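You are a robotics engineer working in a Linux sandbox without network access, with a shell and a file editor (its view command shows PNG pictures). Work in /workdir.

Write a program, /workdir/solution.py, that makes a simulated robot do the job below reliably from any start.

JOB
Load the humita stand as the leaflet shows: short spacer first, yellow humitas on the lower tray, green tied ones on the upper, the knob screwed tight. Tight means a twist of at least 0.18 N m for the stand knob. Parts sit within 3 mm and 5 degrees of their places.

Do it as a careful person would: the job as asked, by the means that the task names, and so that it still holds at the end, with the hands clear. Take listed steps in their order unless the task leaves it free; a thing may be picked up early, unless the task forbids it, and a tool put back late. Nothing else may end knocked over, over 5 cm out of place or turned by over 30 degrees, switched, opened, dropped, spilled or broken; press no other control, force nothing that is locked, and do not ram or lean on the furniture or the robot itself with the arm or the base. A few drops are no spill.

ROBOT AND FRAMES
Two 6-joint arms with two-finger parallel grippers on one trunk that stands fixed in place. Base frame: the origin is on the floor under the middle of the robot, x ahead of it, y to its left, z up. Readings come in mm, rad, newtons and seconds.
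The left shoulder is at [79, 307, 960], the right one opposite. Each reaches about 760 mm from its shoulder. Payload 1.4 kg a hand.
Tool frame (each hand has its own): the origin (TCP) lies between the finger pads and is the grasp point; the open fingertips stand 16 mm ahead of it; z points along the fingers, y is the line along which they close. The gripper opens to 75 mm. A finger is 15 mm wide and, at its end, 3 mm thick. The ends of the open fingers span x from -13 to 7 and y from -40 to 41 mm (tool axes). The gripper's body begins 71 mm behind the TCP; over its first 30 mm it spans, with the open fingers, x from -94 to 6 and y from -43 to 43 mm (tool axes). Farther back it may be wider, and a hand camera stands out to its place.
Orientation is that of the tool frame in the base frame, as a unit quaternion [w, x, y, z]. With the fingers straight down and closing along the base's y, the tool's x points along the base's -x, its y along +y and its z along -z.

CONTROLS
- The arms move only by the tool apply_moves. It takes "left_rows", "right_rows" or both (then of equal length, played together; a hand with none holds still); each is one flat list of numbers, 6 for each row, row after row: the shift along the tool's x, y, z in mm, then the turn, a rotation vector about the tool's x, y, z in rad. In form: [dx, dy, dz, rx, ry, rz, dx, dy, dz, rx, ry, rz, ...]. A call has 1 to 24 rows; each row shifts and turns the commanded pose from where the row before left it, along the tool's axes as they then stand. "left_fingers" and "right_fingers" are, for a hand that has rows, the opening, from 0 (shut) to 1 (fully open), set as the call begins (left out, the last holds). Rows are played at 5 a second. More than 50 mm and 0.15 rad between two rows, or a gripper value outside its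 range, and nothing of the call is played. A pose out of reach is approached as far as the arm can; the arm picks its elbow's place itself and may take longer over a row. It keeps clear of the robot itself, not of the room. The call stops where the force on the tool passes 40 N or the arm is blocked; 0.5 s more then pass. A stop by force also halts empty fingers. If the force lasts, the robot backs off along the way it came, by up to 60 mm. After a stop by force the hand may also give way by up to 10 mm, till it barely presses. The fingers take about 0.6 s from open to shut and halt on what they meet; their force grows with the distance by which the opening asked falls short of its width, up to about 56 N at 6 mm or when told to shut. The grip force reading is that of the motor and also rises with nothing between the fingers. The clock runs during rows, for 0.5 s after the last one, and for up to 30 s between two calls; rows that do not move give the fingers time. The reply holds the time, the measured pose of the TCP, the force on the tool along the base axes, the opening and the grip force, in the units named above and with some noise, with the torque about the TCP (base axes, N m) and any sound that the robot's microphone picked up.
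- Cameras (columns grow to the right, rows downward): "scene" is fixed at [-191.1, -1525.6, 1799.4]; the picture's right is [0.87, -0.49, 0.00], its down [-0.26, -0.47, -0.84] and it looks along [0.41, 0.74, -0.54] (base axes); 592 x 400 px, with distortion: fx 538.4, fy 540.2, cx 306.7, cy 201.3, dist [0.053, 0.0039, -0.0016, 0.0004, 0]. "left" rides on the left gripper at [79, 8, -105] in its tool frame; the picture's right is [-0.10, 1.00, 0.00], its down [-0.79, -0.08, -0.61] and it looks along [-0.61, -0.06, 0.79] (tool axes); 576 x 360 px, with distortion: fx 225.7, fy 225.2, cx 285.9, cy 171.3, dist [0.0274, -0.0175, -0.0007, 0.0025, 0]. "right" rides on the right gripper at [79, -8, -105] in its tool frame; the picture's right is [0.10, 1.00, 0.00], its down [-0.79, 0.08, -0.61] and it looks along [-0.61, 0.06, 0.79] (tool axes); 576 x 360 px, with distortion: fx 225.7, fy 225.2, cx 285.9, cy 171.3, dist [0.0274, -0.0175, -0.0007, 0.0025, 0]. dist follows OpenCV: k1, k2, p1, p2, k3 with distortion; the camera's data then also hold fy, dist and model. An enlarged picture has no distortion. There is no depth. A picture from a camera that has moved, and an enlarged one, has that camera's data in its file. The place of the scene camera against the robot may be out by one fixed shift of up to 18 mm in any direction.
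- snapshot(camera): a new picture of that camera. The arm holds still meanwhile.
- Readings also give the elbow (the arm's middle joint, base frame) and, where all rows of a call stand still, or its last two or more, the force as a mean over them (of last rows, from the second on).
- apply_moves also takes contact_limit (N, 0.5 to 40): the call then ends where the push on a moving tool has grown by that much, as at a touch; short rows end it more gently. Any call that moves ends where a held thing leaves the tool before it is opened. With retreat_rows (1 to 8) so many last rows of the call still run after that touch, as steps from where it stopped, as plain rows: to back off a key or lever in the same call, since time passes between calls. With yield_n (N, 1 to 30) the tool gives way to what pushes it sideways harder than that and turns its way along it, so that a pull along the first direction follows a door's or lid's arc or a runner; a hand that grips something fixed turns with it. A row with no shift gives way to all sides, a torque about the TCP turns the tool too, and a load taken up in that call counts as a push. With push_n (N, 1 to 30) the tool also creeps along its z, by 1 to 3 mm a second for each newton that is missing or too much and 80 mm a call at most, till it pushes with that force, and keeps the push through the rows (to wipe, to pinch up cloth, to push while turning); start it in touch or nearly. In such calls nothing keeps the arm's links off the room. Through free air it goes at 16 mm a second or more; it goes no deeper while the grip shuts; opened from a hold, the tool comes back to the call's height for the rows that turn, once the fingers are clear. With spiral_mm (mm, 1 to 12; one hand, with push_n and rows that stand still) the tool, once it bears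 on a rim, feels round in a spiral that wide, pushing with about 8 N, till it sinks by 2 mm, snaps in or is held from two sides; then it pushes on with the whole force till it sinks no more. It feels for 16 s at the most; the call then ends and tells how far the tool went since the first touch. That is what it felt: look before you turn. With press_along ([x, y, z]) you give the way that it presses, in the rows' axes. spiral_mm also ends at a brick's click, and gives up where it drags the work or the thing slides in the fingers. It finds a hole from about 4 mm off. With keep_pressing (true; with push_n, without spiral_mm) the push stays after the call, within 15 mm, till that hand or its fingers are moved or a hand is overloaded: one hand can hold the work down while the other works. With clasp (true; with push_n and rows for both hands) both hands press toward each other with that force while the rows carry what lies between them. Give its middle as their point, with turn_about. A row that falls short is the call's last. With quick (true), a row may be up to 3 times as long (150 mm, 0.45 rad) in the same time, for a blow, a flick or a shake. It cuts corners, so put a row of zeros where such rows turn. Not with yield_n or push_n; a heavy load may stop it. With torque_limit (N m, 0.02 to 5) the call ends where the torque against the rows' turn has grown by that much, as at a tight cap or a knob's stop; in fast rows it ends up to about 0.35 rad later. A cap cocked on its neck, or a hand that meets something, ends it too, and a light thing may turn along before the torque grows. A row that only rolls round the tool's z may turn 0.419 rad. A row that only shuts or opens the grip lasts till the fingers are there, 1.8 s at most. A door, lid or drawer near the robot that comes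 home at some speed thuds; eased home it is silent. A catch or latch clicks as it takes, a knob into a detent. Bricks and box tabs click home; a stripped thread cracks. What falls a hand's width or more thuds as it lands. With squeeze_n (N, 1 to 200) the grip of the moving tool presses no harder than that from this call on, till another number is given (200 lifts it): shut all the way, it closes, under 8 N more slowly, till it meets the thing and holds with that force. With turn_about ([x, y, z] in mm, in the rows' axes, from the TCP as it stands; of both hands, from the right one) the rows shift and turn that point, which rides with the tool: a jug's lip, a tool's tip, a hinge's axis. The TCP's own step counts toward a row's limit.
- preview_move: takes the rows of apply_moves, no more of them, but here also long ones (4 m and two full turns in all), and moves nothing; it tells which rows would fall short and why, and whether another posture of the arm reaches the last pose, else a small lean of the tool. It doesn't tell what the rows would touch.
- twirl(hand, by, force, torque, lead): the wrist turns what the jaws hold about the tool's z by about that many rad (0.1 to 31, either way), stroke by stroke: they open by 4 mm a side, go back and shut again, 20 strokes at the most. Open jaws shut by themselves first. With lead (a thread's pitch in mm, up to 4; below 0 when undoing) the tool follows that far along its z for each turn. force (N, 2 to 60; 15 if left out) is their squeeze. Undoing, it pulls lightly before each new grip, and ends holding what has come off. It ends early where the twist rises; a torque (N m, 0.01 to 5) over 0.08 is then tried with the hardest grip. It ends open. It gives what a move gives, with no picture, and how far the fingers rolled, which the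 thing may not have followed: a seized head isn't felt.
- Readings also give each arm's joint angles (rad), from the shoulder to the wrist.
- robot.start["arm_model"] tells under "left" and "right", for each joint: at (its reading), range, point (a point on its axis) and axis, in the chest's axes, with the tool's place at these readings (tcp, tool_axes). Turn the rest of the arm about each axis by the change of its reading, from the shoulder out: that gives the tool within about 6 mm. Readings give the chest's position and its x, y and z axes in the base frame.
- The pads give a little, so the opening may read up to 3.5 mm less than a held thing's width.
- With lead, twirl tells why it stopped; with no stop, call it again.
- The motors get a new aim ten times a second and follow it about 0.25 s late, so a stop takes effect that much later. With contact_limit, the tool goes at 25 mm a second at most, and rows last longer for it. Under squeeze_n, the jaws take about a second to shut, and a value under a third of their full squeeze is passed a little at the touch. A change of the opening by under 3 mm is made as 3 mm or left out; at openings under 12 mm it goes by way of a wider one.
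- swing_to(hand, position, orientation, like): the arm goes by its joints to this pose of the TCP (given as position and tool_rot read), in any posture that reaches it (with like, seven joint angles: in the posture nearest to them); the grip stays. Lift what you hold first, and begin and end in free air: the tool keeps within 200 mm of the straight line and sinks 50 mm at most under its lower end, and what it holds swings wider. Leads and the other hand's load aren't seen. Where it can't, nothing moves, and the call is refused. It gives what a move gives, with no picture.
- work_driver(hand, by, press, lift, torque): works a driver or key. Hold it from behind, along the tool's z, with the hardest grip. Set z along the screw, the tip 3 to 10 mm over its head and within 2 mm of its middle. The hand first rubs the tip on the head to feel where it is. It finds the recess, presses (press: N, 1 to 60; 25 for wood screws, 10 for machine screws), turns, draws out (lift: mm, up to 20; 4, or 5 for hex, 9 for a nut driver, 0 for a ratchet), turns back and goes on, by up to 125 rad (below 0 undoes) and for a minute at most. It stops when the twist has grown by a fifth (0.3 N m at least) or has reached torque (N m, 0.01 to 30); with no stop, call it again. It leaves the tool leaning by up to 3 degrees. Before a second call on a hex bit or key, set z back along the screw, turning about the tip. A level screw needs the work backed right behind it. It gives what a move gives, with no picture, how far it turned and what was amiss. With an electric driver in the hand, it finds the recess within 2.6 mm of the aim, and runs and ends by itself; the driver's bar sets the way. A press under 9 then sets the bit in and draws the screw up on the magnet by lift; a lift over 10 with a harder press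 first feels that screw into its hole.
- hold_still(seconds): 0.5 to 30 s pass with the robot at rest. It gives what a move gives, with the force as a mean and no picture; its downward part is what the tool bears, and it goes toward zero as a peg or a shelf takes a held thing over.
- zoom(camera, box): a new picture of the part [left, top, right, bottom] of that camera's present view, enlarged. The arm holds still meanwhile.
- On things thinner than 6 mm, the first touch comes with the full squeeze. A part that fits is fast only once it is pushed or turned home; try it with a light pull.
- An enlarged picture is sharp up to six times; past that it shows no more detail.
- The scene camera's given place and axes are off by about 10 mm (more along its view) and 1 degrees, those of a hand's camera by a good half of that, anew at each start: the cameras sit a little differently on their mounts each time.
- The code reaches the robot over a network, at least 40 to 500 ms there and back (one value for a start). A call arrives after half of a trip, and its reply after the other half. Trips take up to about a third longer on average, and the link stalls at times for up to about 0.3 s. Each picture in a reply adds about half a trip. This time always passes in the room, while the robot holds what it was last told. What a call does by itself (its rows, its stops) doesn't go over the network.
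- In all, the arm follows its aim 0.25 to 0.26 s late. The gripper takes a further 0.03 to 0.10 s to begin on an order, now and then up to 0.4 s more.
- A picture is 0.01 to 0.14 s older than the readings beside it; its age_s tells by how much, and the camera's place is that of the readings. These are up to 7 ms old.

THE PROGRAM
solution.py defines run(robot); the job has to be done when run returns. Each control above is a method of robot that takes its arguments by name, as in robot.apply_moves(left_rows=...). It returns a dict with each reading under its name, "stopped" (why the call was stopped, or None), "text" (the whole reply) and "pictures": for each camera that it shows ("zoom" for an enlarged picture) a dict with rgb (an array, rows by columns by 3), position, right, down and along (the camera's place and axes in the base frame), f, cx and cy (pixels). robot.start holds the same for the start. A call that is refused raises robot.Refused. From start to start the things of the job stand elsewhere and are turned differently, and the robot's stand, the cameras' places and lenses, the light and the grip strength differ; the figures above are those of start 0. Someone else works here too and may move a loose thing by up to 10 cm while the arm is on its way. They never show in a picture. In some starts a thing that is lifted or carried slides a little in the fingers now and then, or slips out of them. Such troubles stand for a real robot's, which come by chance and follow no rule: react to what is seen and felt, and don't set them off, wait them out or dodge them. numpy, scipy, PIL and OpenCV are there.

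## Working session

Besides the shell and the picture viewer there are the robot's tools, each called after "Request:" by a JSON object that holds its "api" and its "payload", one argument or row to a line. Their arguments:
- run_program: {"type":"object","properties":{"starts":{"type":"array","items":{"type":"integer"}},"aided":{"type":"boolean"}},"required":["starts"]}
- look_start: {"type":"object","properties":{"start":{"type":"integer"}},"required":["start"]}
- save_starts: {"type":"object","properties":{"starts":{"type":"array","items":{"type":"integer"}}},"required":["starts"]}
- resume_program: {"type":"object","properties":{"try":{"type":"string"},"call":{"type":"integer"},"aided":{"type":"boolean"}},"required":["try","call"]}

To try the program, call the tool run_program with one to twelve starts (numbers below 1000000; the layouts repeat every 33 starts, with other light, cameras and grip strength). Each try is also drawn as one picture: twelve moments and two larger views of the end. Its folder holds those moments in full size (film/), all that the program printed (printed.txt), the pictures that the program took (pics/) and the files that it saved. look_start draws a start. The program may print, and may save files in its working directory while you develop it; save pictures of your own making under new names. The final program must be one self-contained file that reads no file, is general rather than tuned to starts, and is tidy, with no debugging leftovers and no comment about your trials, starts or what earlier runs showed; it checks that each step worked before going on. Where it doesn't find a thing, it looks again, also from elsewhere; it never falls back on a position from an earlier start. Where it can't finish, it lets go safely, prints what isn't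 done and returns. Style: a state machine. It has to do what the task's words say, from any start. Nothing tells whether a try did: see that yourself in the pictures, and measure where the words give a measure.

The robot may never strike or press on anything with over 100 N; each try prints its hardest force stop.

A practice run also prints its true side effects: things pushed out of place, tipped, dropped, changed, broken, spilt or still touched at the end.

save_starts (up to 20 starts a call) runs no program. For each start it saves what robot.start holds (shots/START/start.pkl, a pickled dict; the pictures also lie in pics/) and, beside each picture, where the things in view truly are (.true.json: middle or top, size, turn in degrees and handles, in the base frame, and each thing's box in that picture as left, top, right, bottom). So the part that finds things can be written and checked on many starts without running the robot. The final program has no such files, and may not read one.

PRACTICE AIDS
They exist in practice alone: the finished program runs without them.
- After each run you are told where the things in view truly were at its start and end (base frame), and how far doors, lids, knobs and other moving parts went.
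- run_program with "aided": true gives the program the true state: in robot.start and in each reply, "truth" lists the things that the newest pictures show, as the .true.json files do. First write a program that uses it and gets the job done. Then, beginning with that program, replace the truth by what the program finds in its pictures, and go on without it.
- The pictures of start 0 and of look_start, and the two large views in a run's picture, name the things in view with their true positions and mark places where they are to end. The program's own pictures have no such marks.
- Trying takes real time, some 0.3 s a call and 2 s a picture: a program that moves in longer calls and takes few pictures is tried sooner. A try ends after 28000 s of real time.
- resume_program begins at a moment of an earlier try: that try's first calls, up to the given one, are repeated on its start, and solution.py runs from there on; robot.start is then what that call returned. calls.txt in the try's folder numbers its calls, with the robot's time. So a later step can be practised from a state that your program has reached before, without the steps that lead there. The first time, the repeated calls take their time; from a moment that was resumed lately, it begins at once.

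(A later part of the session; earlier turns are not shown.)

```bash
cd /workdir; cat src/p7*
```

```text
# ---------------------------------------------------------------- two arms at one table

def rest_joints(side):
    return np.array([0.7 * SIGN[side], -0.15, 1.85, 1.2, 0, 0])


class Cell:
    """The arms and the world that they share; one arm works while the other rests out of its way."""

    def __init__(self, robot):
        self.robot, self.world = robot, World()
        self.arms = [Arm(robot, 'right'), Arm(robot, 'left')]
        self.active = None

    def spread_arms(self):
        for arm in self.arms:
            arm.follow([rest_joints(arm.side)], opening=8)

    def park(self):
        if self.active:
            arm = self.active
            self.travel(arm, arm.cal.tool(rest_joints(arm.side)))
            self.active = None

    def travel(self, arm, T, wait=0, opening=None, margin=16.0):
        """Move a hand to a pose through free air."""
        if self.active is not arm:
            self.park()
            self.active = arm
        if opening is not None and opening > arm.opening:
            arm.opening = opening
        for _ in range(3):
            why = arm.follow(self.world.route(arm, T, margin), 130 if arm.held else 220, wait, opening=opening)
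            arm.check_hold()
            if not why:
                return
            if 'out of reach' not in why:
                break
        raise Trouble('the %s arm was stopped on its way: %s' % (arm.side, why))

    def hover(self, arm, T, opening=None):
        """Travel to where fine work begins, and renew the arm's aim there, since it strays with time."""
        self.travel(arm, T, 2, opening)
        if arm.weight < HEAVY:
            arm.anchor()

    def nearest_arm(self, point):
        """The arm that is to look at a point: the working one, unless it is much farther from it."""
        return min(self.arms, key=lambda arm: max(norm(point - shoulder(arm.side)), 560) - 20 * (arm is self.active))


# ---------------------------------------------------------------- finding and measuring things

TABLE_REGION = (150, -780), (960, 780)
HALF_PICTURES = ([0, 0, 320, 200], [256, 0, 576, 200])
# Hand poses for pictures of the whole table: x, y (outward), z, azimuth (outward) and tilt in degrees.
OVERVIEW = [(300, 430, 1000, 10, 3), (430, 410, 1010, 5, 22), (440, 140, 1010, -15, 22), (300, 130, 1000, -15, 3)]
SECOND_OVERVIEW = [(260, 520, 975, -20, 0), (470, 500, 975, -20, 28), (510, 270, 975, 35, 28),
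                   (480, 80, 975, -50, 30), (260, 260, 965, 0, -5)]


class Eyes:
    """Everything that is done with the hands' cameras."""

    def __init__(self, cell):
        self.cell, self.world = cell, cell.world
        self.calibrator = Calibrator(cell.arms)

    def overview(self, arm, x, y, z, azimuth, tilt):
        s = SIGN[arm.side]
        self.cell.travel(arm, shift(x, y * s, z) @ pointing(deg(azimuth * s), deg(tilt)), wait=3, opening=8)
        views = [View(arm.robot.zoom(camera=arm.side, box=box)['pictures']['zoom'], arm) for box in HALF_PICTURES]
        if len(arm.samples) < 2 * len(OVERVIEW):
            arm.samples += views
            arm.table_colour = table_colour(arm.samples)
        return views

    def sight_tray(self, arm, guess):
        """Add a picture of a tray on the table to the calibration."""
        calibrator = self.calibrator
        known = calibrator.count(arm)
        away = [norm(T[:2, 3] - guess[:2, 3]) for T, _ in calibrator.markers]
        marker = int(np.argmin(away)) if min(away, default=NEVER) < 200 else None
        if marker is not None:
            guess = upright(*guess[:3, 3], yaw_of(calibrator.markers[marker][0]))
        view = photograph(arm, apply(guess, ring(160 if known < 3 else 135)))
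        for pitch in [0] if known else deg([0, -3.5, 3.5, -7, 7]):
            T, count = find_tray(view, view.pitched(guess, pitch), span=60 if known < 3 else 24)
            if T is not None:
                calibrator.add(view, calibrator.add_marker(T, True) if marker is None else marker, T, count)
                calibrator.solve()
                return

    def calibrate_roughly(self, places):
        """Look over the table, and use each tray that shows on the way to calibrate the arms."""
        views = []
        for arm in self.cell.arms:
            for place in places:
                views += self.overview(arm, *place)
                top = TopView(views[-2:], *TABLE_REGION, 4.0)
                near = (norm(top.points - views[-1].eye[:2], axis=-1) < 590) & (top.points[..., 0] > 430)
                for x, y, _, likeness in top.candidates('tray', near, 2):
                    if likeness > (0.6 if self.calibrator.count(arm) else 0.38):
                        self.sight_tray(arm, upright(x, y, TABLE))
        return views

    def sighting_poses(self, arm, count):
        """Postures, as unlike as can be, from which a tray shows well; each with that tray's pose."""
        trays = np.array([T for T, _ in self.calibrator.markers] + [t.pose for t in self.world.of('tray')])
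        trays = trays[[k for k, T in enumerate(trays) if not (norm(trays[:k, :2, 3] - T[:2, 3], axis=1) < 200).any()]]
        r, bearing, z, azimuth, tilt = grid(
            np.arange(300, 620, 50), deg(np.arange(-45, 61, 15)) * -SIGN[arm.side],
            (830, 900, 980) if self.world.of('foot') else (950, 1000), deg(np.arange(-90, 91, 30)),
            deg([-10, 10, 28, 45]))
        x, y, _ = shoulder(arm.side)
        poses = shift(x + r * np.cos(bearing), y + r * np.sin(bearing), z) @ pointing(bearing + azimuth, tilt)
        cameras = poses @ arm.cal.mount
        p = apply(inv(cameras), trays[:, :3, 3])
        far, u, v = norm(p, axis=2), p[..., 0] / p[..., 2], p[..., 1] / p[..., 2]
        shows = ((p[..., 2] > 0) & (abs(u) < 0.8) & (v > -0.55) & (v < 0.3 * abs(u) - 0.05) & (far > 170)
                 & (far < 560) & ((cameras[:, 2, 3, None] - TABLE) / far > 0.48))
        good = np.nonzero(shows.any(1) & (joint_room(arm.cal.joints(poses)) > 0.12))[0]
        good = good[self.world.clearance(arm, poses[good], 10) > 45]
        if not len(good):
            return []
        poses, which = poses[good], np.where(shows, far, np.inf).argmin(1)[good]
        q = arm.cal.joints(poses)
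        features = np.c_[q * (1.5, 1.5, 1.2, 1, 1, 0.7), which]
        picks = [norm(features - features.mean(0), axis=1).argmin()]
        while len(picks) < count:
            picks.append(norm(features[:, None] - features[picks], axis=2).min(1).argmax())
        order = [picks.pop(0)]
        while picks:
            order.append(picks.pop(norm(q[picks] - q[order[-1]], axis=1).argmin()))
        return [(poses[k], trays[which[k]]) for k in order]

    def calibrate(self):
        """Find how the arms truly stand, from many pictures of the trays. True if they agree."""
        calibrator = self.calibrator
        views = self.calibrate_roughly(SECOND_OVERVIEW if self.cell.active else OVERVIEW)
        if not calibrator.markers:
            return False
        self.take_stock(views, 0.6)
        for arm in self.cell.arms[::-1]:
            for T, tray in self.sighting_poses(arm, 10):
                self.cell.travel(arm, T, wait=3, opening=8, margin=30)
                self.sight_tray(arm, tray)
        return min(map(calibrator.count, self.cell.arms)) >= 5 and np.median(np.abs(calibrator.solve())) < 2

    def overviews(self, places):
        """Pictures of the whole table, from both hands."""
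        arms = sorted(self.cell.arms, key=lambda arm: arm is not self.cell.active)
        return [view for arm in arms for place in places for view in self.overview(arm, *place)]

    def refresh(self, views, screens=()):
        """Bring pictures up to the newest calibration, with some clouds blanked out of them."""
        for view in views:
            view.screens, view.layers = list(screens), {}
            view.update()

    def follow_stand(self, views):
        """Find the stand roughly, in case someone has moved it."""
        self.refresh(views)
        world, (foot,) = self.world, self.world.of('foot')
        widest = world.top_tray() or foot
        top = TopView(views, widest.xy - 280, widest.xy + 280, floor=widest.pose[2, 3])
        for x, y, _, likeness in top.candidates(widest.kind, norm(top.points - widest.xy, axis=-1) < 130, 1):
            if likeness > 0.4 and norm((x, y) - widest.xy) > 10:
                world.move_stand(shift(*(x, y) - widest.xy) @ foot.pose)

    def take_stock(self, views, lenience):
        """Find, in pictures of the whole table, all things that lie on it; one that the stand hides keeps its place."""
        world, begun = self.world, self.world.begun
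        earlier = [t for t in world.of(*SMALL, 'tray') if begun and t.on_table]
        world.things = [t for t in world.things if begun and (t.kind in ('board', 'foot') or not t.on_table)]
        stand = [apply(t.pose, ring(8, ROD_TOP)) if t.kind == 'foot' else t.hull(4) for t in world.on_stand()]
        self.refresh(views, [np.vstack(stand)] if world.top_tray() else [])
        top = TopView(views, *TABLE_REGION)
        if not begun:
            world.corners = top.table_outline()
        for kind in COUNTS:
            world.things += find_things(world, top, kind, lenience)
        for thing in earlier:
            taken = [t.prisms()[0] for t in world.of(*SMALL, 'tray') if t.on_table]
            if thing.kind in self.missing() and not top.is_free(thing.xy) and side_gaps(thing.xy, taken) > 10:
                world.things.append(thing)
        if not begun:
            world.back = max([t.xy[0] + SHAPES[t.kind][0][2] for t in world.things] + [520])

    def missing(self):
        return [kind for kind, count in COUNTS.items() if len(self.world.of(kind)) < count]

    def face(self, arm, point, distance, steep, turn=0.0, without=(), spread=15.0, opening=None):
        """Bring the camera to where it sees a point well."""
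        T, cost = self.world.viewpoint(arm, point, distance, deg(steep), deg(turn), without, spread)
        if cost > 100:
            raise Trouble('no place from which to look')
        self.cell.travel(arm, T, wait=3, opening=opening)

    def remeasure(self, arm, thing, reach=7.0):
        """A thing's pose by a picture from where the hand is, or None if it doesn't show where it should."""
        view = photograph(arm, thing.hull(16))
        if thing.kind == 'tray':
            T, _ = find_tray(view, thing.pose, span=24, least=30)
            return T if T is None else upright(*T[:2, 3], thing.pose[2, 3], yaw_of(T))
        T, borne_out = measure(self.world, [view], thing.kind, thing.pose, reach)
        return T if borne_out > 0.5 else None

    def locate(self, arm, thing, opening=None):
        """Measure a loose thing from near by."""
        for turn in (0, 35):
            self.face(arm, apply(thing.pose, (0, 0, 12)), 250 if thing.kind in ('tray', 'foot') else 200, 58, turn,
                      [thing], 48 if thing.kind in HUMITAS else 20, opening)
            if not thing.on_table:
                self.sight_top_tray(arm)
            T = self.remeasure(arm, thing)
            if T is not None:
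                thing.pose = T
                return
        if thing.kind != 'foot' and not thing.fitted:
            self.world.things.remove(thing)
        raise Unseen('the %s is not where it was' % thing.kind)

    def locate_rod(self, arm, whole_turn=False):
        """Measure the rod's top from two sides, and with it the stand."""
        world = self.world
        foot, = world.of('foot')
        covered = max([108] + [t.pose[2, 3] + t.height - TABLE for t in world.on_stand() if t.kind == 'tray'])
        yaws = deg([0] if covered > 125 else np.arange(-45, 45, 1.5) if whole_turn else np.arange(-9, 9.1))
        for turns, reach in (((-35, 35), 4), ((55, -10), 8)):
            views = []
            for turn in turns:
                self.face(arm, apply(foot.pose, (0, 0, 134)), 160, 35, turn, world.on_stand(), 8)
                views.append(photograph(arm, apply(foot.pose, np.vstack([ring(14, 104), ring(14, 152)]))))
            T, clarity = match_edges(views, foot.pose, lambda eye: rod_edges(eye, covered), yaws, reach)
            if clarity > 0.27:
                world.move_stand(upright(*T[:2, 3], TABLE, yaw_of(T)))
                return
        raise Unseen('the rod is not where it was')

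    def sight_top_tray(self, arm):
        """Measure the stand's top tray from where the hand is. Returns the picture if the tray showed in it."""
        tray = self.world.top_tray()
        view = photograph(arm, tray.hull(5))
        for span in (12, 30):
            T, _ = find_tray(view, tray.pose, span, least=25)
            if T is not None:
                self.world.move_top_tray(T)
                return view
        return None

    def views_of_top_tray(self, arm, point, distance, steep, spread=15.0, turns=(0, -35, 35)):
        """Pictures that show the top tray, taken one by one on the way round a point of the stand."""
        for turn in turns:
            self.face(arm, point, distance, steep, turn, self.world.of(*HUMITAS, 'knob', 'tray'), spread)
            view = self.sight_top_tray(arm)
            if view:
                yield view

    def locate_stand(self, arm):
        """Measure the stand, whichever way it is turned."""
        (foot,), tray = self.world.of('foot'), self.world.top_tray()
        if not tray:
            self.locate(arm, foot)
            self.locate_rod(arm, whole_turn=True)
        elif not any(self.views_of_top_tray(arm, apply(tray.pose, (0, 0, 10)), 260, 62)):
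            raise Unseen('the stand is not where it was')
        elif abs(wrap(yaw_of(tray.pose) - yaw_of(foot.pose), np.pi / 2)) > deg(8):
            foot.pose = upright(*foot.xy, TABLE, yaw_of(tray.pose))

    def search_top_tray(self, lenience):
        """Find all loose things that lie on the stand's top tray."""
        world, tray = self.world, self.world.top_tray()
        middle = apply(tray.pose, TRAY_FLOOR * UP)
        views = list(self.views_of_top_tray(self.cell.nearest_arm(middle), middle, 260, 65))
        top = TopView(views, tray.xy - 150, tray.xy + 150, floor=tray.pose[2, 3] + TRAY_FLOOR)
        on_table = world.loose(*SMALL)
        world.things = [t for t in world.things if t not in on_table]
        for kind in HUMITAS + ('knob',) if views else ():
            world.things += find_things(world, top, kind, lenience + 0.15)
        world.things += on_table

    def is_seated(self, arm, thing):
        """Whether a spacer, a tray or the knob shows on the rod at the pose that it is thought to have."""
        if thing.kind in SPACERS:
            return self.spacer_shows(arm, thing)
        if thing.kind == 'knob':
            return self.knob_gap(arm) < THREAD_LENGTH + 4
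        height = thing.pose[2, 3]
        seen = any(self.views_of_top_tray(arm, apply(thing.pose, (0, 0, 10)), 240, 55))
        return seen and abs(thing.pose[2, 3] - height) < 6

    def misplacement(self, arm, humita, thorough=True):
        """How far a humita on the top tray is from its place in the nearest pocket, as a share of what is allowed.

        Only pictures from two sides tell whether one of its ends rests on a fence."""
        world, tray, views = self.world, self.world.top_tray(), []
        point, seen_at = apply(humita.pose, (0, 0, 12)), tray.pose
        across = np.degrees(wrap(yaw_of(humita.pose) + np.pi / 2 - heading(point - shoulder(arm.side)), np.pi))
        for _ in self.views_of_top_tray(arm, point, 220, 50, 52, np.copysign(1, across) * np.array([45, -35, 0])):
            for view in views:
                view.move(tray.pose @ inv(seen_at))
            view, seen_at = photograph(arm, humita.hull(16)), tray.pose
            T, borne_out = measure(world, [view], humita.kind, humita.pose, 5.0)
            if borne_out > 0.5:
                humita.pose = T
                views.append(view)
                for reach in (5.0, 3.0) if len(views) > 1 else ():
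                    T = fit_outline(views, OUTLINES[humita.kind], T if reach < 5 else level(T),
                                    [4, 4, 3, 0.03, 0.1, 0.1], reach, world.barriers(T))[0]
                offset = min(inv(tray.pose @ POCKETS) @ T, key=lambda X: norm(X[:2, 3]))
                share = max(norm(offset[:2, 3]) / 3, abs(wrap(yaw_of(offset), np.pi)) / deg(5),
                            (offset[2, 3] + 45 * abs(offset[2, 0])) / 4.8)
                if len(views) > 1 or share > 1.5 or share < 0.55 and not thorough:
                    break
        if not views:
            raise Unseen('the %s does not show on the tray' % humita.kind)
        humita.pose = T
        humita.overturned = len(views) > 1 and is_overturned(world, views, humita)
        return np.inf if humita.overturned else share

    def spacer_shows(self, arm, spacer):
        """Whether a spacer shows at its seat on the rod."""
        for turn in (0, -35, 35):
            self.face(arm, apply(spacer.pose, (0, 0, spacer.height)), 180, 40, turn, self.world.on_stand(), 10)
            view = photograph(arm, spacer.hull(16))
            if match_edges([view], spacer.pose, lambda eye: spacer_edges(eye, spacer.height))[1] > 0.09:
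                return True
        return False

    def knob_gap(self, arm):
        """How far the knob stands above the top tray's hub; endless if it does not show there."""
        knob, tray = self.world.of('knob')[0], self.world.top_tray()
        for _ in self.views_of_top_tray(arm, apply(knob.pose, (0, 0, 5)), 210, 38):
            hub = upright(*apply(tray.pose, (0, 0, tray.height / 2))[:2], tray.pose[2, 3] + tray.height)
            T, borne_out, _ = fit_outline([photograph(arm, knob.hull(14))], OUTLINES['knob'], hub @ shift(z=4),
                                          [0.5, 0.5, 6, 0.02, 0.02, 1e-4], 7.0)
            if borne_out > 0.45:
                knob.pose = upright(*hub[:2, 3], T[2, 3])
                return T[2, 3] - hub[2, 3]
        return np.inf

    def inspect(self, arm):
        """Measure how the held thing sits in the hand. A spacer has play enough on the rod to do without."""
        thing = arm.held
        if thing.kind in SPACERS:
            return
        guess = arm.tool @ inv(thing.grasp)
        view = photograph(arm, thing.hull(10, guess))
        guess = view.tool @ inv(thing.grasp)
        if thing.kind == 'tray':
            T, _ = find_tray(view, guess, least=25)
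        elif thing.kind in HUMITAS:
            T, borne_out, _ = fit_outline([view], OUTLINES[thing.kind], guess, [3, 1, 2, 0.02, 0.05, 0.02], 5.0)
            T = T if borne_out > 0.45 else None
        else:
            T, borne_out, _ = fit_outline([view], OUTLINES['knob'], guess, [5, 5, 2.5, 0.02, 0.02, 1e-4], 3.0, (), 0.2)
            T = T if borne_out > 0.55 else None
        if T is not None:
            thing.grasp = inv(T) @ view.tool
```

```bash
cd /workdir; cat src/p8*
```

```text
# ---------------------------------------------------------------- taking and placing things

# Where a part is tried, one place after the other, till the rod's tip enters it.
PROBES = np.vstack([np.zeros(3), ring(3.3, 0, 6), ring(6.2, 0, 12)])
SHOULDER_PROBES = np.vstack([np.zeros(3), ring(2.3, 0, 6)[[0, 2, 4, 1, 3, 5]]])


class Screwing:
    """Keeps track of the knob on its thread: long strokes while it runs free, small steps at the end."""

    TWIST = 0.27        # N m above that of the running knob, at which it is left

    def __init__(self, gap):
        self.way = gap / THREAD_PITCH * 2 * np.pi       # the turn that should bring it down
        self.turned, self.free, self.wary = 0.0, [0.1], False
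        self.seated = None      # how far it had turned when it met the hub
        self.tight = False

    def height(self):
        return max(0.0, self.way - self.turned) * THREAD_PITCH / (2 * np.pi)

    def hopeful(self):
        return self.turned < self.way + 4 * np.pi

    def step(self):
        """How far the knob may go before the twist is read again."""
        if self.seated:
            return deg(4)
        return deg(12) if self.wary else max(deg(12), self.way - deg(130) - self.turned)

    def note(self, step, torque, stopped):
        """Take in a step and the torque at its end."""
        self.turned += step
        twist = torque - np.median(self.free)
        self.wary = bool(stopped)
        if self.seated:
            self.tight = twist > self.TWIST * (0.7 if self.turned > self.seated + deg(70) else 1)
            self.seated = self.seated if twist > 0.04 else None
        elif twist > 0.08:
            self.seated = self.turned
        elif not stopped:
            self.free.append(torque)


class Hands:
    """Everything that is done with the grippers."""

    def __init__(self, cell, eyes):
        self.cell, self.eyes, self.world = cell, eyes, cell.world

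    def rise(self, arm, height, speed=70, wait=0):
        arm.glide(self.world.raised(arm, arm.tool, arm.tool[2, 3] + height), speed, wait)

    def approach(self, arm, thing, grasp):
        """Bring the open hand over a thing, and make sure that it is still there."""
        world, (wide, close) = self.world, openings(thing.kind)
        for _ in range(2):
            self.eyes.locate(arm, thing, wide)
            T = level(thing.pose) @ grasp
            costs = [crowding_cost(world.changed([thing]), arm, T, opening) for opening in (wide, close)]
            hover = world.raised(arm, T, T[2, 3] + thing.height - GRIPS[thing.kind].corner + 14)
            self.cell.hover(arm, hover, wide if costs[0] < costs[1] + 0.7 else close)
            if not thing.on_table and self.eyes.sight_top_tray(arm):
                break
            seen = self.eyes.remeasure(arm, thing, 5.0)
            if seen is not None:
                thing.pose = seen if thing.kind == 'tray' else shift(*(seen - thing.pose)[:2, 3] / 2) @ thing.pose
                break

    def take(self, arm, thing, grasp, squeeze=None):
        """Close the hand on a thing."""
        grip = GRIPS[thing.kind]
        self.approach(arm, thing, grasp)
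        frame, opening = level(thing.pose), arm.opening
        for T in shift(z=[0, 3, 6]) @ frame @ grasp:
            arm.glide(T, 50, wait=1)
            arm.settle(T, level=1.5, height=1.2, turn=deg(1.5), point=PINCH)
            if arm.miss(T, PINCH) > 5:
                raise Trouble('the hand does not get to the ' + thing.kind)
            arm.rest(2, opening=0, squeeze_n=squeeze or grip.squeeze)
            if arm.width < grip.width + 5:
                break
            arm.rest(2, opening=max(opening, min(75, arm.width + 6)))
        else:
            raise Trouble('the fingers do not close on the ' + thing.kind)
        across = arm.tool[:3, 1]
        frame[:2, 3] -= across[:2] * apply(inv(arm.tool), frame[:3, 3] + (grip.corner + 8) * UP)[1]
        if thing.kind in HUMITAS + ('foot',):
            frame = frame @ spin(2, wrap(heading(across) - yaw_of(frame), np.pi / 2))
        thing.grasp = inv(frame) @ arm.tool
        arm.held, arm.weight = thing, grip.weight
        arm.check_hold()

    def lift(self, arm):
        """Lift the held thing; a tray is first drawn out from under the stand."""
        for tray in self.world.of('tray'):
            away = np.r_[arm.held.xy - tray.xy, 0]
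            if tray.fitted and arm.held.kind == 'tray' and norm(away) < TRAYS_APART - 5:
                arm.glide(shift(z=9) @ arm.tool, 30, wait=1)
                arm.glide(shift(*away * (TRAYS_APART / norm(away) - 1)) @ arm.tool, 50, wait=1)
        self.rise(arm, 25, 50, wait=2)
        self.eyes.inspect(arm)

    def let_go(self, arm, at, rise):
        """Open the fingers and lift the hand off what it held."""
        arm.rest(2, opening=openings(arm.held.kind)[1] + 2)
        thing = arm.part_with()
        if thing.kind == 'foot':
            self.world.move_stand(at)
        thing.pose = at
        self.rise(arm, rise)

    def slide(self, arm, target):
        """Slide the held foot over the table, bearing most of its weight."""
        foot = arm.held
        arm.glide(arm.tool, wait=2)
        for attempt in range(4):
            now = arm.tool @ inv(foot.grasp)
            way = (target - now)[:3, 3] * (1, 1, 0)
            if norm(way) < 3 and abs(wrap(yaw_of(target) - yaw_of(now))) < deg(5):
                break
            arm.push = way / norm(way) * (0.6 + 0.5 * attempt)
            arm.glide(target @ foot.grasp, 45, wait=1)
        self.leave_foot(arm)

    def leave_foot(self, arm):
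        arm.weight, arm.push = 0.0, np.zeros(3)
        arm.glide(arm.tool, wait=2)
        at = arm.tool @ inv(arm.held.grasp)
        self.let_go(arm, upright(*at[:2, 3], TABLE, yaw_of(at)), 65)

    def draw_in(self, arm, thing):
        """Sweep a far thing nearer."""
        self.eyes.locate(arm, thing, 75)
        stroke = best_sweep(self.world, [arm], thing, 2)
        if not stroke:
            raise Trouble('no room to draw the %s nearer' % thing.kind)
        self.cell.hover(arm, self.world.raised(arm, stroke.path[0], stroke.path[0][2, 3] + 45))
        arm.follow(arm.through(shift(z=[25, 10, 0]) @ stroke.path[0]), 40, wait=1)
        arm.settle(stroke.path[0], level=4, height=2, turn=deg(2), point=PINCH, tries=3)
        arm.follow(arm.through(stroke.path), 35, wait=1)
        thing.pose = stroke.target
        arm.follow(arm.through(shift(z=[0, 15, 50]) @ arm.tool @ shift(x=-12, z=-8)), 50)

    def carry(self, arm, target, height):
        """Bring the held thing to some height over a target."""
        T = target @ arm.held.grasp
        self.cell.hover(arm, self.world.raised(arm, T, T[2, 3] + height, 0))
        self.eyes.inspect(arm)

    def set_down(self, arm, target):
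        """Lower the held thing to a target on the table beneath it, and let go."""
        thing = arm.held
        T = shift(z=4 if thing.kind in HUMITAS else 1.2) @ target @ thing.grasp
        arm.glide(shift(z=6) @ T, 50, wait=1)
        arm.glide(T, 30, wait=1)
        arm.settle(T, 3.0, 1.5, point=apply(inv(thing.grasp), (0, 0, 5)))
        if thing.kind == 'tray':
            arm.weight = 0.0
            arm.glide(shift(z=-1.5) @ arm.tool, 20, wait=1)
        self.leave(arm, target[2, 3])

    def leave(self, arm, z):
        """Let the held thing come to rest at a height, and lift the hand clear of it."""
        at, kind = arm.tool @ inv(arm.held.grasp), arm.held.kind
        self.let_go(arm, upright(*at[:2, 3], z, yaw_of(at)), arm.held.height - GRIPS[kind].corner + 14)

    def put(self, arm, target):
        """Put the held thing down on the table."""
        way = (arm.tool @ inv(arm.held.grasp) - target)[:3, 3]
        if norm(way[:2]) > 15 or way[2] > 40:
            self.carry(arm, target, 30)
        self.set_down(arm, target)

    def topple(self, arm, target):
        """Stand the held humita aslant on its end and open wide, so that it falls over between the fingers."""
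        self.carry(arm, target, 30)
        arm.glide(target @ arm.held.grasp, 30, wait=1)
        arm.rest(6, opening=75)
        self.world.things.remove(arm.part_with())
        self.rise(arm, 70)

    def lay(self, arm, pocket):
        """Lay the held humita in a pocket of the top tray, looking at the tray anew after each step down."""
        tray, humita = self.world.top_tray(), arm.held
        self.carry(arm, tray.pose @ pocket, 36)
        centre = apply(inv(humita.grasp), (0, 0, 5))
        ahead = np.sign(humita.grasp[1, 1]) * (1.1 - 1.7 * lean(humita.grasp))      # it lands so far beyond its place

        def aim(height):
            return shift(z=height) @ tray.pose @ pocket @ shift(x=-ahead) @ humita.grasp

        self.eyes.sight_top_tray(arm)
        arm.glide(aim(13), 50, wait=1)
        self.eyes.sight_top_tray(arm)
        arm.settle(aim(13), level=1.3, height=2.5, point=centre, tries=3)
        arm.glide(aim(4), 30, wait=1)
        for _ in range(3):
            arm.settle(aim(4), level=0.9, height=2.0, point=centre, tries=4)
            if not self.eyes.sight_top_tray(arm) or arm.miss(aim(4), centre, axes=2) < 1.0:
                break
        floor = (tray.pose @ pocket)[2, 3]
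        if (arm.tool @ inv(humita.grasp))[2, 3] > floor + 12:
            raise Trouble('the %s does not go down into its pocket' % humita.kind)
        self.leave(arm, floor)

    def sink(self, arm, seat, z, slack):
        """Lower the held part along the rod to a height, pressing lightly if need be. True if it got there."""
        for force in (0.0, 2.0):
            arm.push = -force * UP
            arm.glide(shift(z=z - seat[2, 3]) @ seat @ arm.held.grasp, 25, wait=1)
            arm.push = np.zeros(3)
            if (arm.tool @ inv(arm.held.grasp))[2, 3] < z + slack:
                return True
        return False

    def is_caught(self, arm):
        """Whether the held part stays where it is when the hand, bearing on nothing, draws it to and fro."""
        here, ends = shift(z=1.5) @ arm.tool, []
        for aside in (9, -9):
            arm.glide(here @ shift(y=aside), 30, wait=1)
            ends.append(arm.tool[:3, 3])
        return norm(ends[0] - ends[1]) < 9

    def enters(self, arm, seat):
        """Lower the held part from over the rod. True if the rod's tip has entered it."""
        if arm.held.kind != 'knob':
            return self.sink(arm, seat, TABLE + ROD_TOP - 12, 6.0)
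        return (self.sink(arm, seat, TABLE + ROD_TOP - 8.5, 3.0)
                or (arm.tool @ inv(arm.held.grasp))[2, 3] < TABLE + ROD_TOP - 1 and self.is_caught(arm))

    def find_tip(self, arm, seat):
        """Lower the held part over the rod's tip, feeling round for it. Returns the seat as it was felt."""
        thing = arm.held
        self.carry(arm, over_rod(seat), 6)
        for probe in shift(*PROBES.T) @ seat:
            above = over_rod(probe) @ thing.grasp
            arm.glide(above, 30, wait=1)
            arm.settle(above, level=0.7, height=3, turn=deg(0.7), point=inv(thing.grasp)[:3, 3])
            if self.enters(arm, probe):
                return probe
            arm.glide(above, 30)
        raise Trouble('the %s does not go over the rod' % thing.kind)

    def rub(self, arm, seat, azimuth):
        """Push the held part slowly to and fro across the rod, bearing on it lightly and turning it a little."""
        height, commands = (arm.tool @ inv(arm.held.grasp))[2, 3] - 6, []
        for a, yaw in zip(azimuth + deg([0, 180, 60, 240, 120, 300]), deg([3, -3, 6, -6, 9, 0])):
            q = arm.cal.joints(shift(z=height - seat[2, 3]) @ seat @ spin(2, yaw) @ arm.held.grasp)
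            for force in (0.8, 1.8, 2.8, 2.8):
                arm.push = np.array([force * np.cos(a), force * np.sin(a), -0.4])
                commands.append(q + arm.sag(q))
        arm.push = np.zeros(3)
        arm.send(commands + [q + arm.sag(q)], 1)

    def pass_shoulder(self, arm, seat):
        """Get the held part from the round stud onto the square rod. Returns the seat as it was felt."""
        for k, probe in enumerate(shift(*SHOULDER_PROBES.T) @ seat):
            if k:
                arm.glide(shift(z=TABLE + 137 - seat[2, 3]) @ probe @ arm.held.grasp, 25, wait=1)
            if self.sink(arm, probe, TABLE + 118, 5.0):
                return probe
            self.rub(arm, probe, deg(30) * k)
            if self.sink(arm, probe, TABLE + 118, 5.0):
                return probe
        return None

    def thread(self, arm, seat):
        """Lower the held spacer or tray down the rod."""
        thing = arm.held
        felt = self.pass_shoulder(arm, self.find_tip(arm, seat))
        end = release_pose(thing.kind, shift(z=1.5) @ seat, thing.grasp)[2, 3]
        for z in [z for z in TABLE + np.array([95, 70]) if z > end + 6] + [end] if felt is not None else ():
            felt = shift(*(arm.tool @ inv(thing.grasp) - felt)[:2, 3] / 2) @ felt
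            if not self.sink(arm, felt, z, 5.0):
                self.rub(arm, felt, 0.0)
                if not self.sink(arm, felt, z, 7.0):
                    felt = None
                    break
        if felt is None:
            arm.glide(over_rod(seat) @ thing.grasp, 25)
            raise Trouble('the %s sticks on the rod' % thing.kind)
        self.let_go(arm, seat, TABLE + ROD_TOP + 25 - arm.tool[2, 3])

    def turn_tray(self, arm, tray, grasp, yaw):
        """Take the top tray by its hub, and turn it in its play on the rod to a yaw."""
        self.take(arm, tray, grasp, 15)
        arm.part_with()
        for attempt in range(3):
            seen = self.eyes.sight_top_tray(arm)
            miss, hub = wrap(yaw - yaw_of(tray.pose), np.pi / 2), shift(*tray.pose[:3, 3])
            if attempt and not seen or abs(miss) < deg(0.4):
                break
            T = hub @ spin(2, miss) @ inv(hub) @ arm.tool
            arm.glide(T, 25, wait=1)
            arm.settle(T, level=1.5, height=2.5, turn=deg(0.5), point=PINCH, tries=2)
        arm.rest(3, opening=openings('tray')[1] + 2)
        self.rise(arm, TABLE + ROD_TOP + 25 - arm.tool[2, 3])

    def roll(self, arm, centre, grasp, start, end, speed=200, wait=0, **options):
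        """Swing the hand round the knob's axis. Returns why it was stopped, or None."""
        yaws = np.linspace(start, end, int(abs(end - start) / deg(4)) + 2)[1:]
        return arm.follow(arm.through(centre @ spin(2, yaws) @ grasp), speed, wait, **options)

    def start_knob(self, arm, seat):
        """Set the held knob on the stud, and give it a first turn."""
        first, last = widest_turn(self.world, arm, over_rod(seat), arm.held.grasp)
        last = max(last, first - 4 * KNOB_FACE)
        felt = self.find_tip(arm, seat @ spin(2, first)) @ spin(2, -first)
        arm.push = -2.0 * UP
        self.roll(arm, felt @ shift(z=THREAD_LENGTH), arm.held.grasp, first, last, 150)
        arm.push = np.zeros(3)
        arm.glide(arm.tool, wait=1)
        self.let_go(arm, seat @ shift(z=THREAD_LENGTH), 35)

    def screw(self, arm, centre, grasp, first, stroke, gap):
        """Turn the knob clockwise, stroke by stroke, till it is tight; gap is how high it stands now."""
        wide, screwing = openings('knob')[0], Screwing(gap)
        start = centre @ shift(z=gap) @ spin(2, first) @ grasp
        self.cell.hover(arm, self.world.raised(arm, start, start[2, 3] + 30), wide)
        arm.glide(start, 50, wait=2)
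        while screwing.hopeful():
            arm.rest(2, opening=0, squeeze_n=32)
            if abs(arm.width - GRIPS['knob'].width) > 4:
                raise Trouble('the knob is not between the fingers')
            yaw = first
            while yaw > first - stroke + 0.01 and not screwing.tight:
                step, quick = min(screwing.step(), yaw - first + stroke), screwing.step() > deg(20)
                arm.push = -2.0 * UP * (screwing.turned < 2 * np.pi)
                stopped = self.roll(arm, centre @ shift(z=screwing.height()), grasp, yaw, yaw - step,
                                    *(220, 0) if quick else (120, 2), **({'torque_limit': 0.25} if quick else {}))
                arm.push = np.zeros(3)
                step = wrap(yaw - yaw_of(arm.tool @ inv(grasp))) if stopped else step
                screwing.note(step, arm.moment[2], stopped)
                yaw -= step
            here = centre @ shift(z=screwing.height())
            if screwing.seated:
                self.roll(arm, here, grasp, yaw, yaw + deg(2.5), 100)
            arm.rest(2, opening=wide)
            if screwing.tight:
                break
            self.roll(arm, here, grasp, yaw, first, 250, 1)
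        self.rise(arm, 35)
        if not screwing.tight:
            raise Trouble('the knob does not get tight')

    def withdraw(self, arm, places):
        """Get the hand free. What it holds goes to the first of the places that it gets to, or else straight down."""
        arm.push = np.zeros(3)
        if not arm.held:
            arm.rest(2, opening=min(75, max(arm.opening, arm.width + 12)))
            return self.rise(arm, 50)
        if arm.held.kind == 'foot':
            return self.leave_foot(arm)
        for place in places:
            try:
                return self.put(arm, place)
            except Trouble:
                if not arm.held:
                    raise
        at = arm.tool @ inv(arm.held.grasp)
        z = self.world.support(arm.held.kind, at)[0]
        arm.follow(arm.through(shift(z=np.linspace(0, z + 2 - at[2, 3], 12)) @ arm.tool), 40, wait=2)
        return self.leave(arm, z)
```

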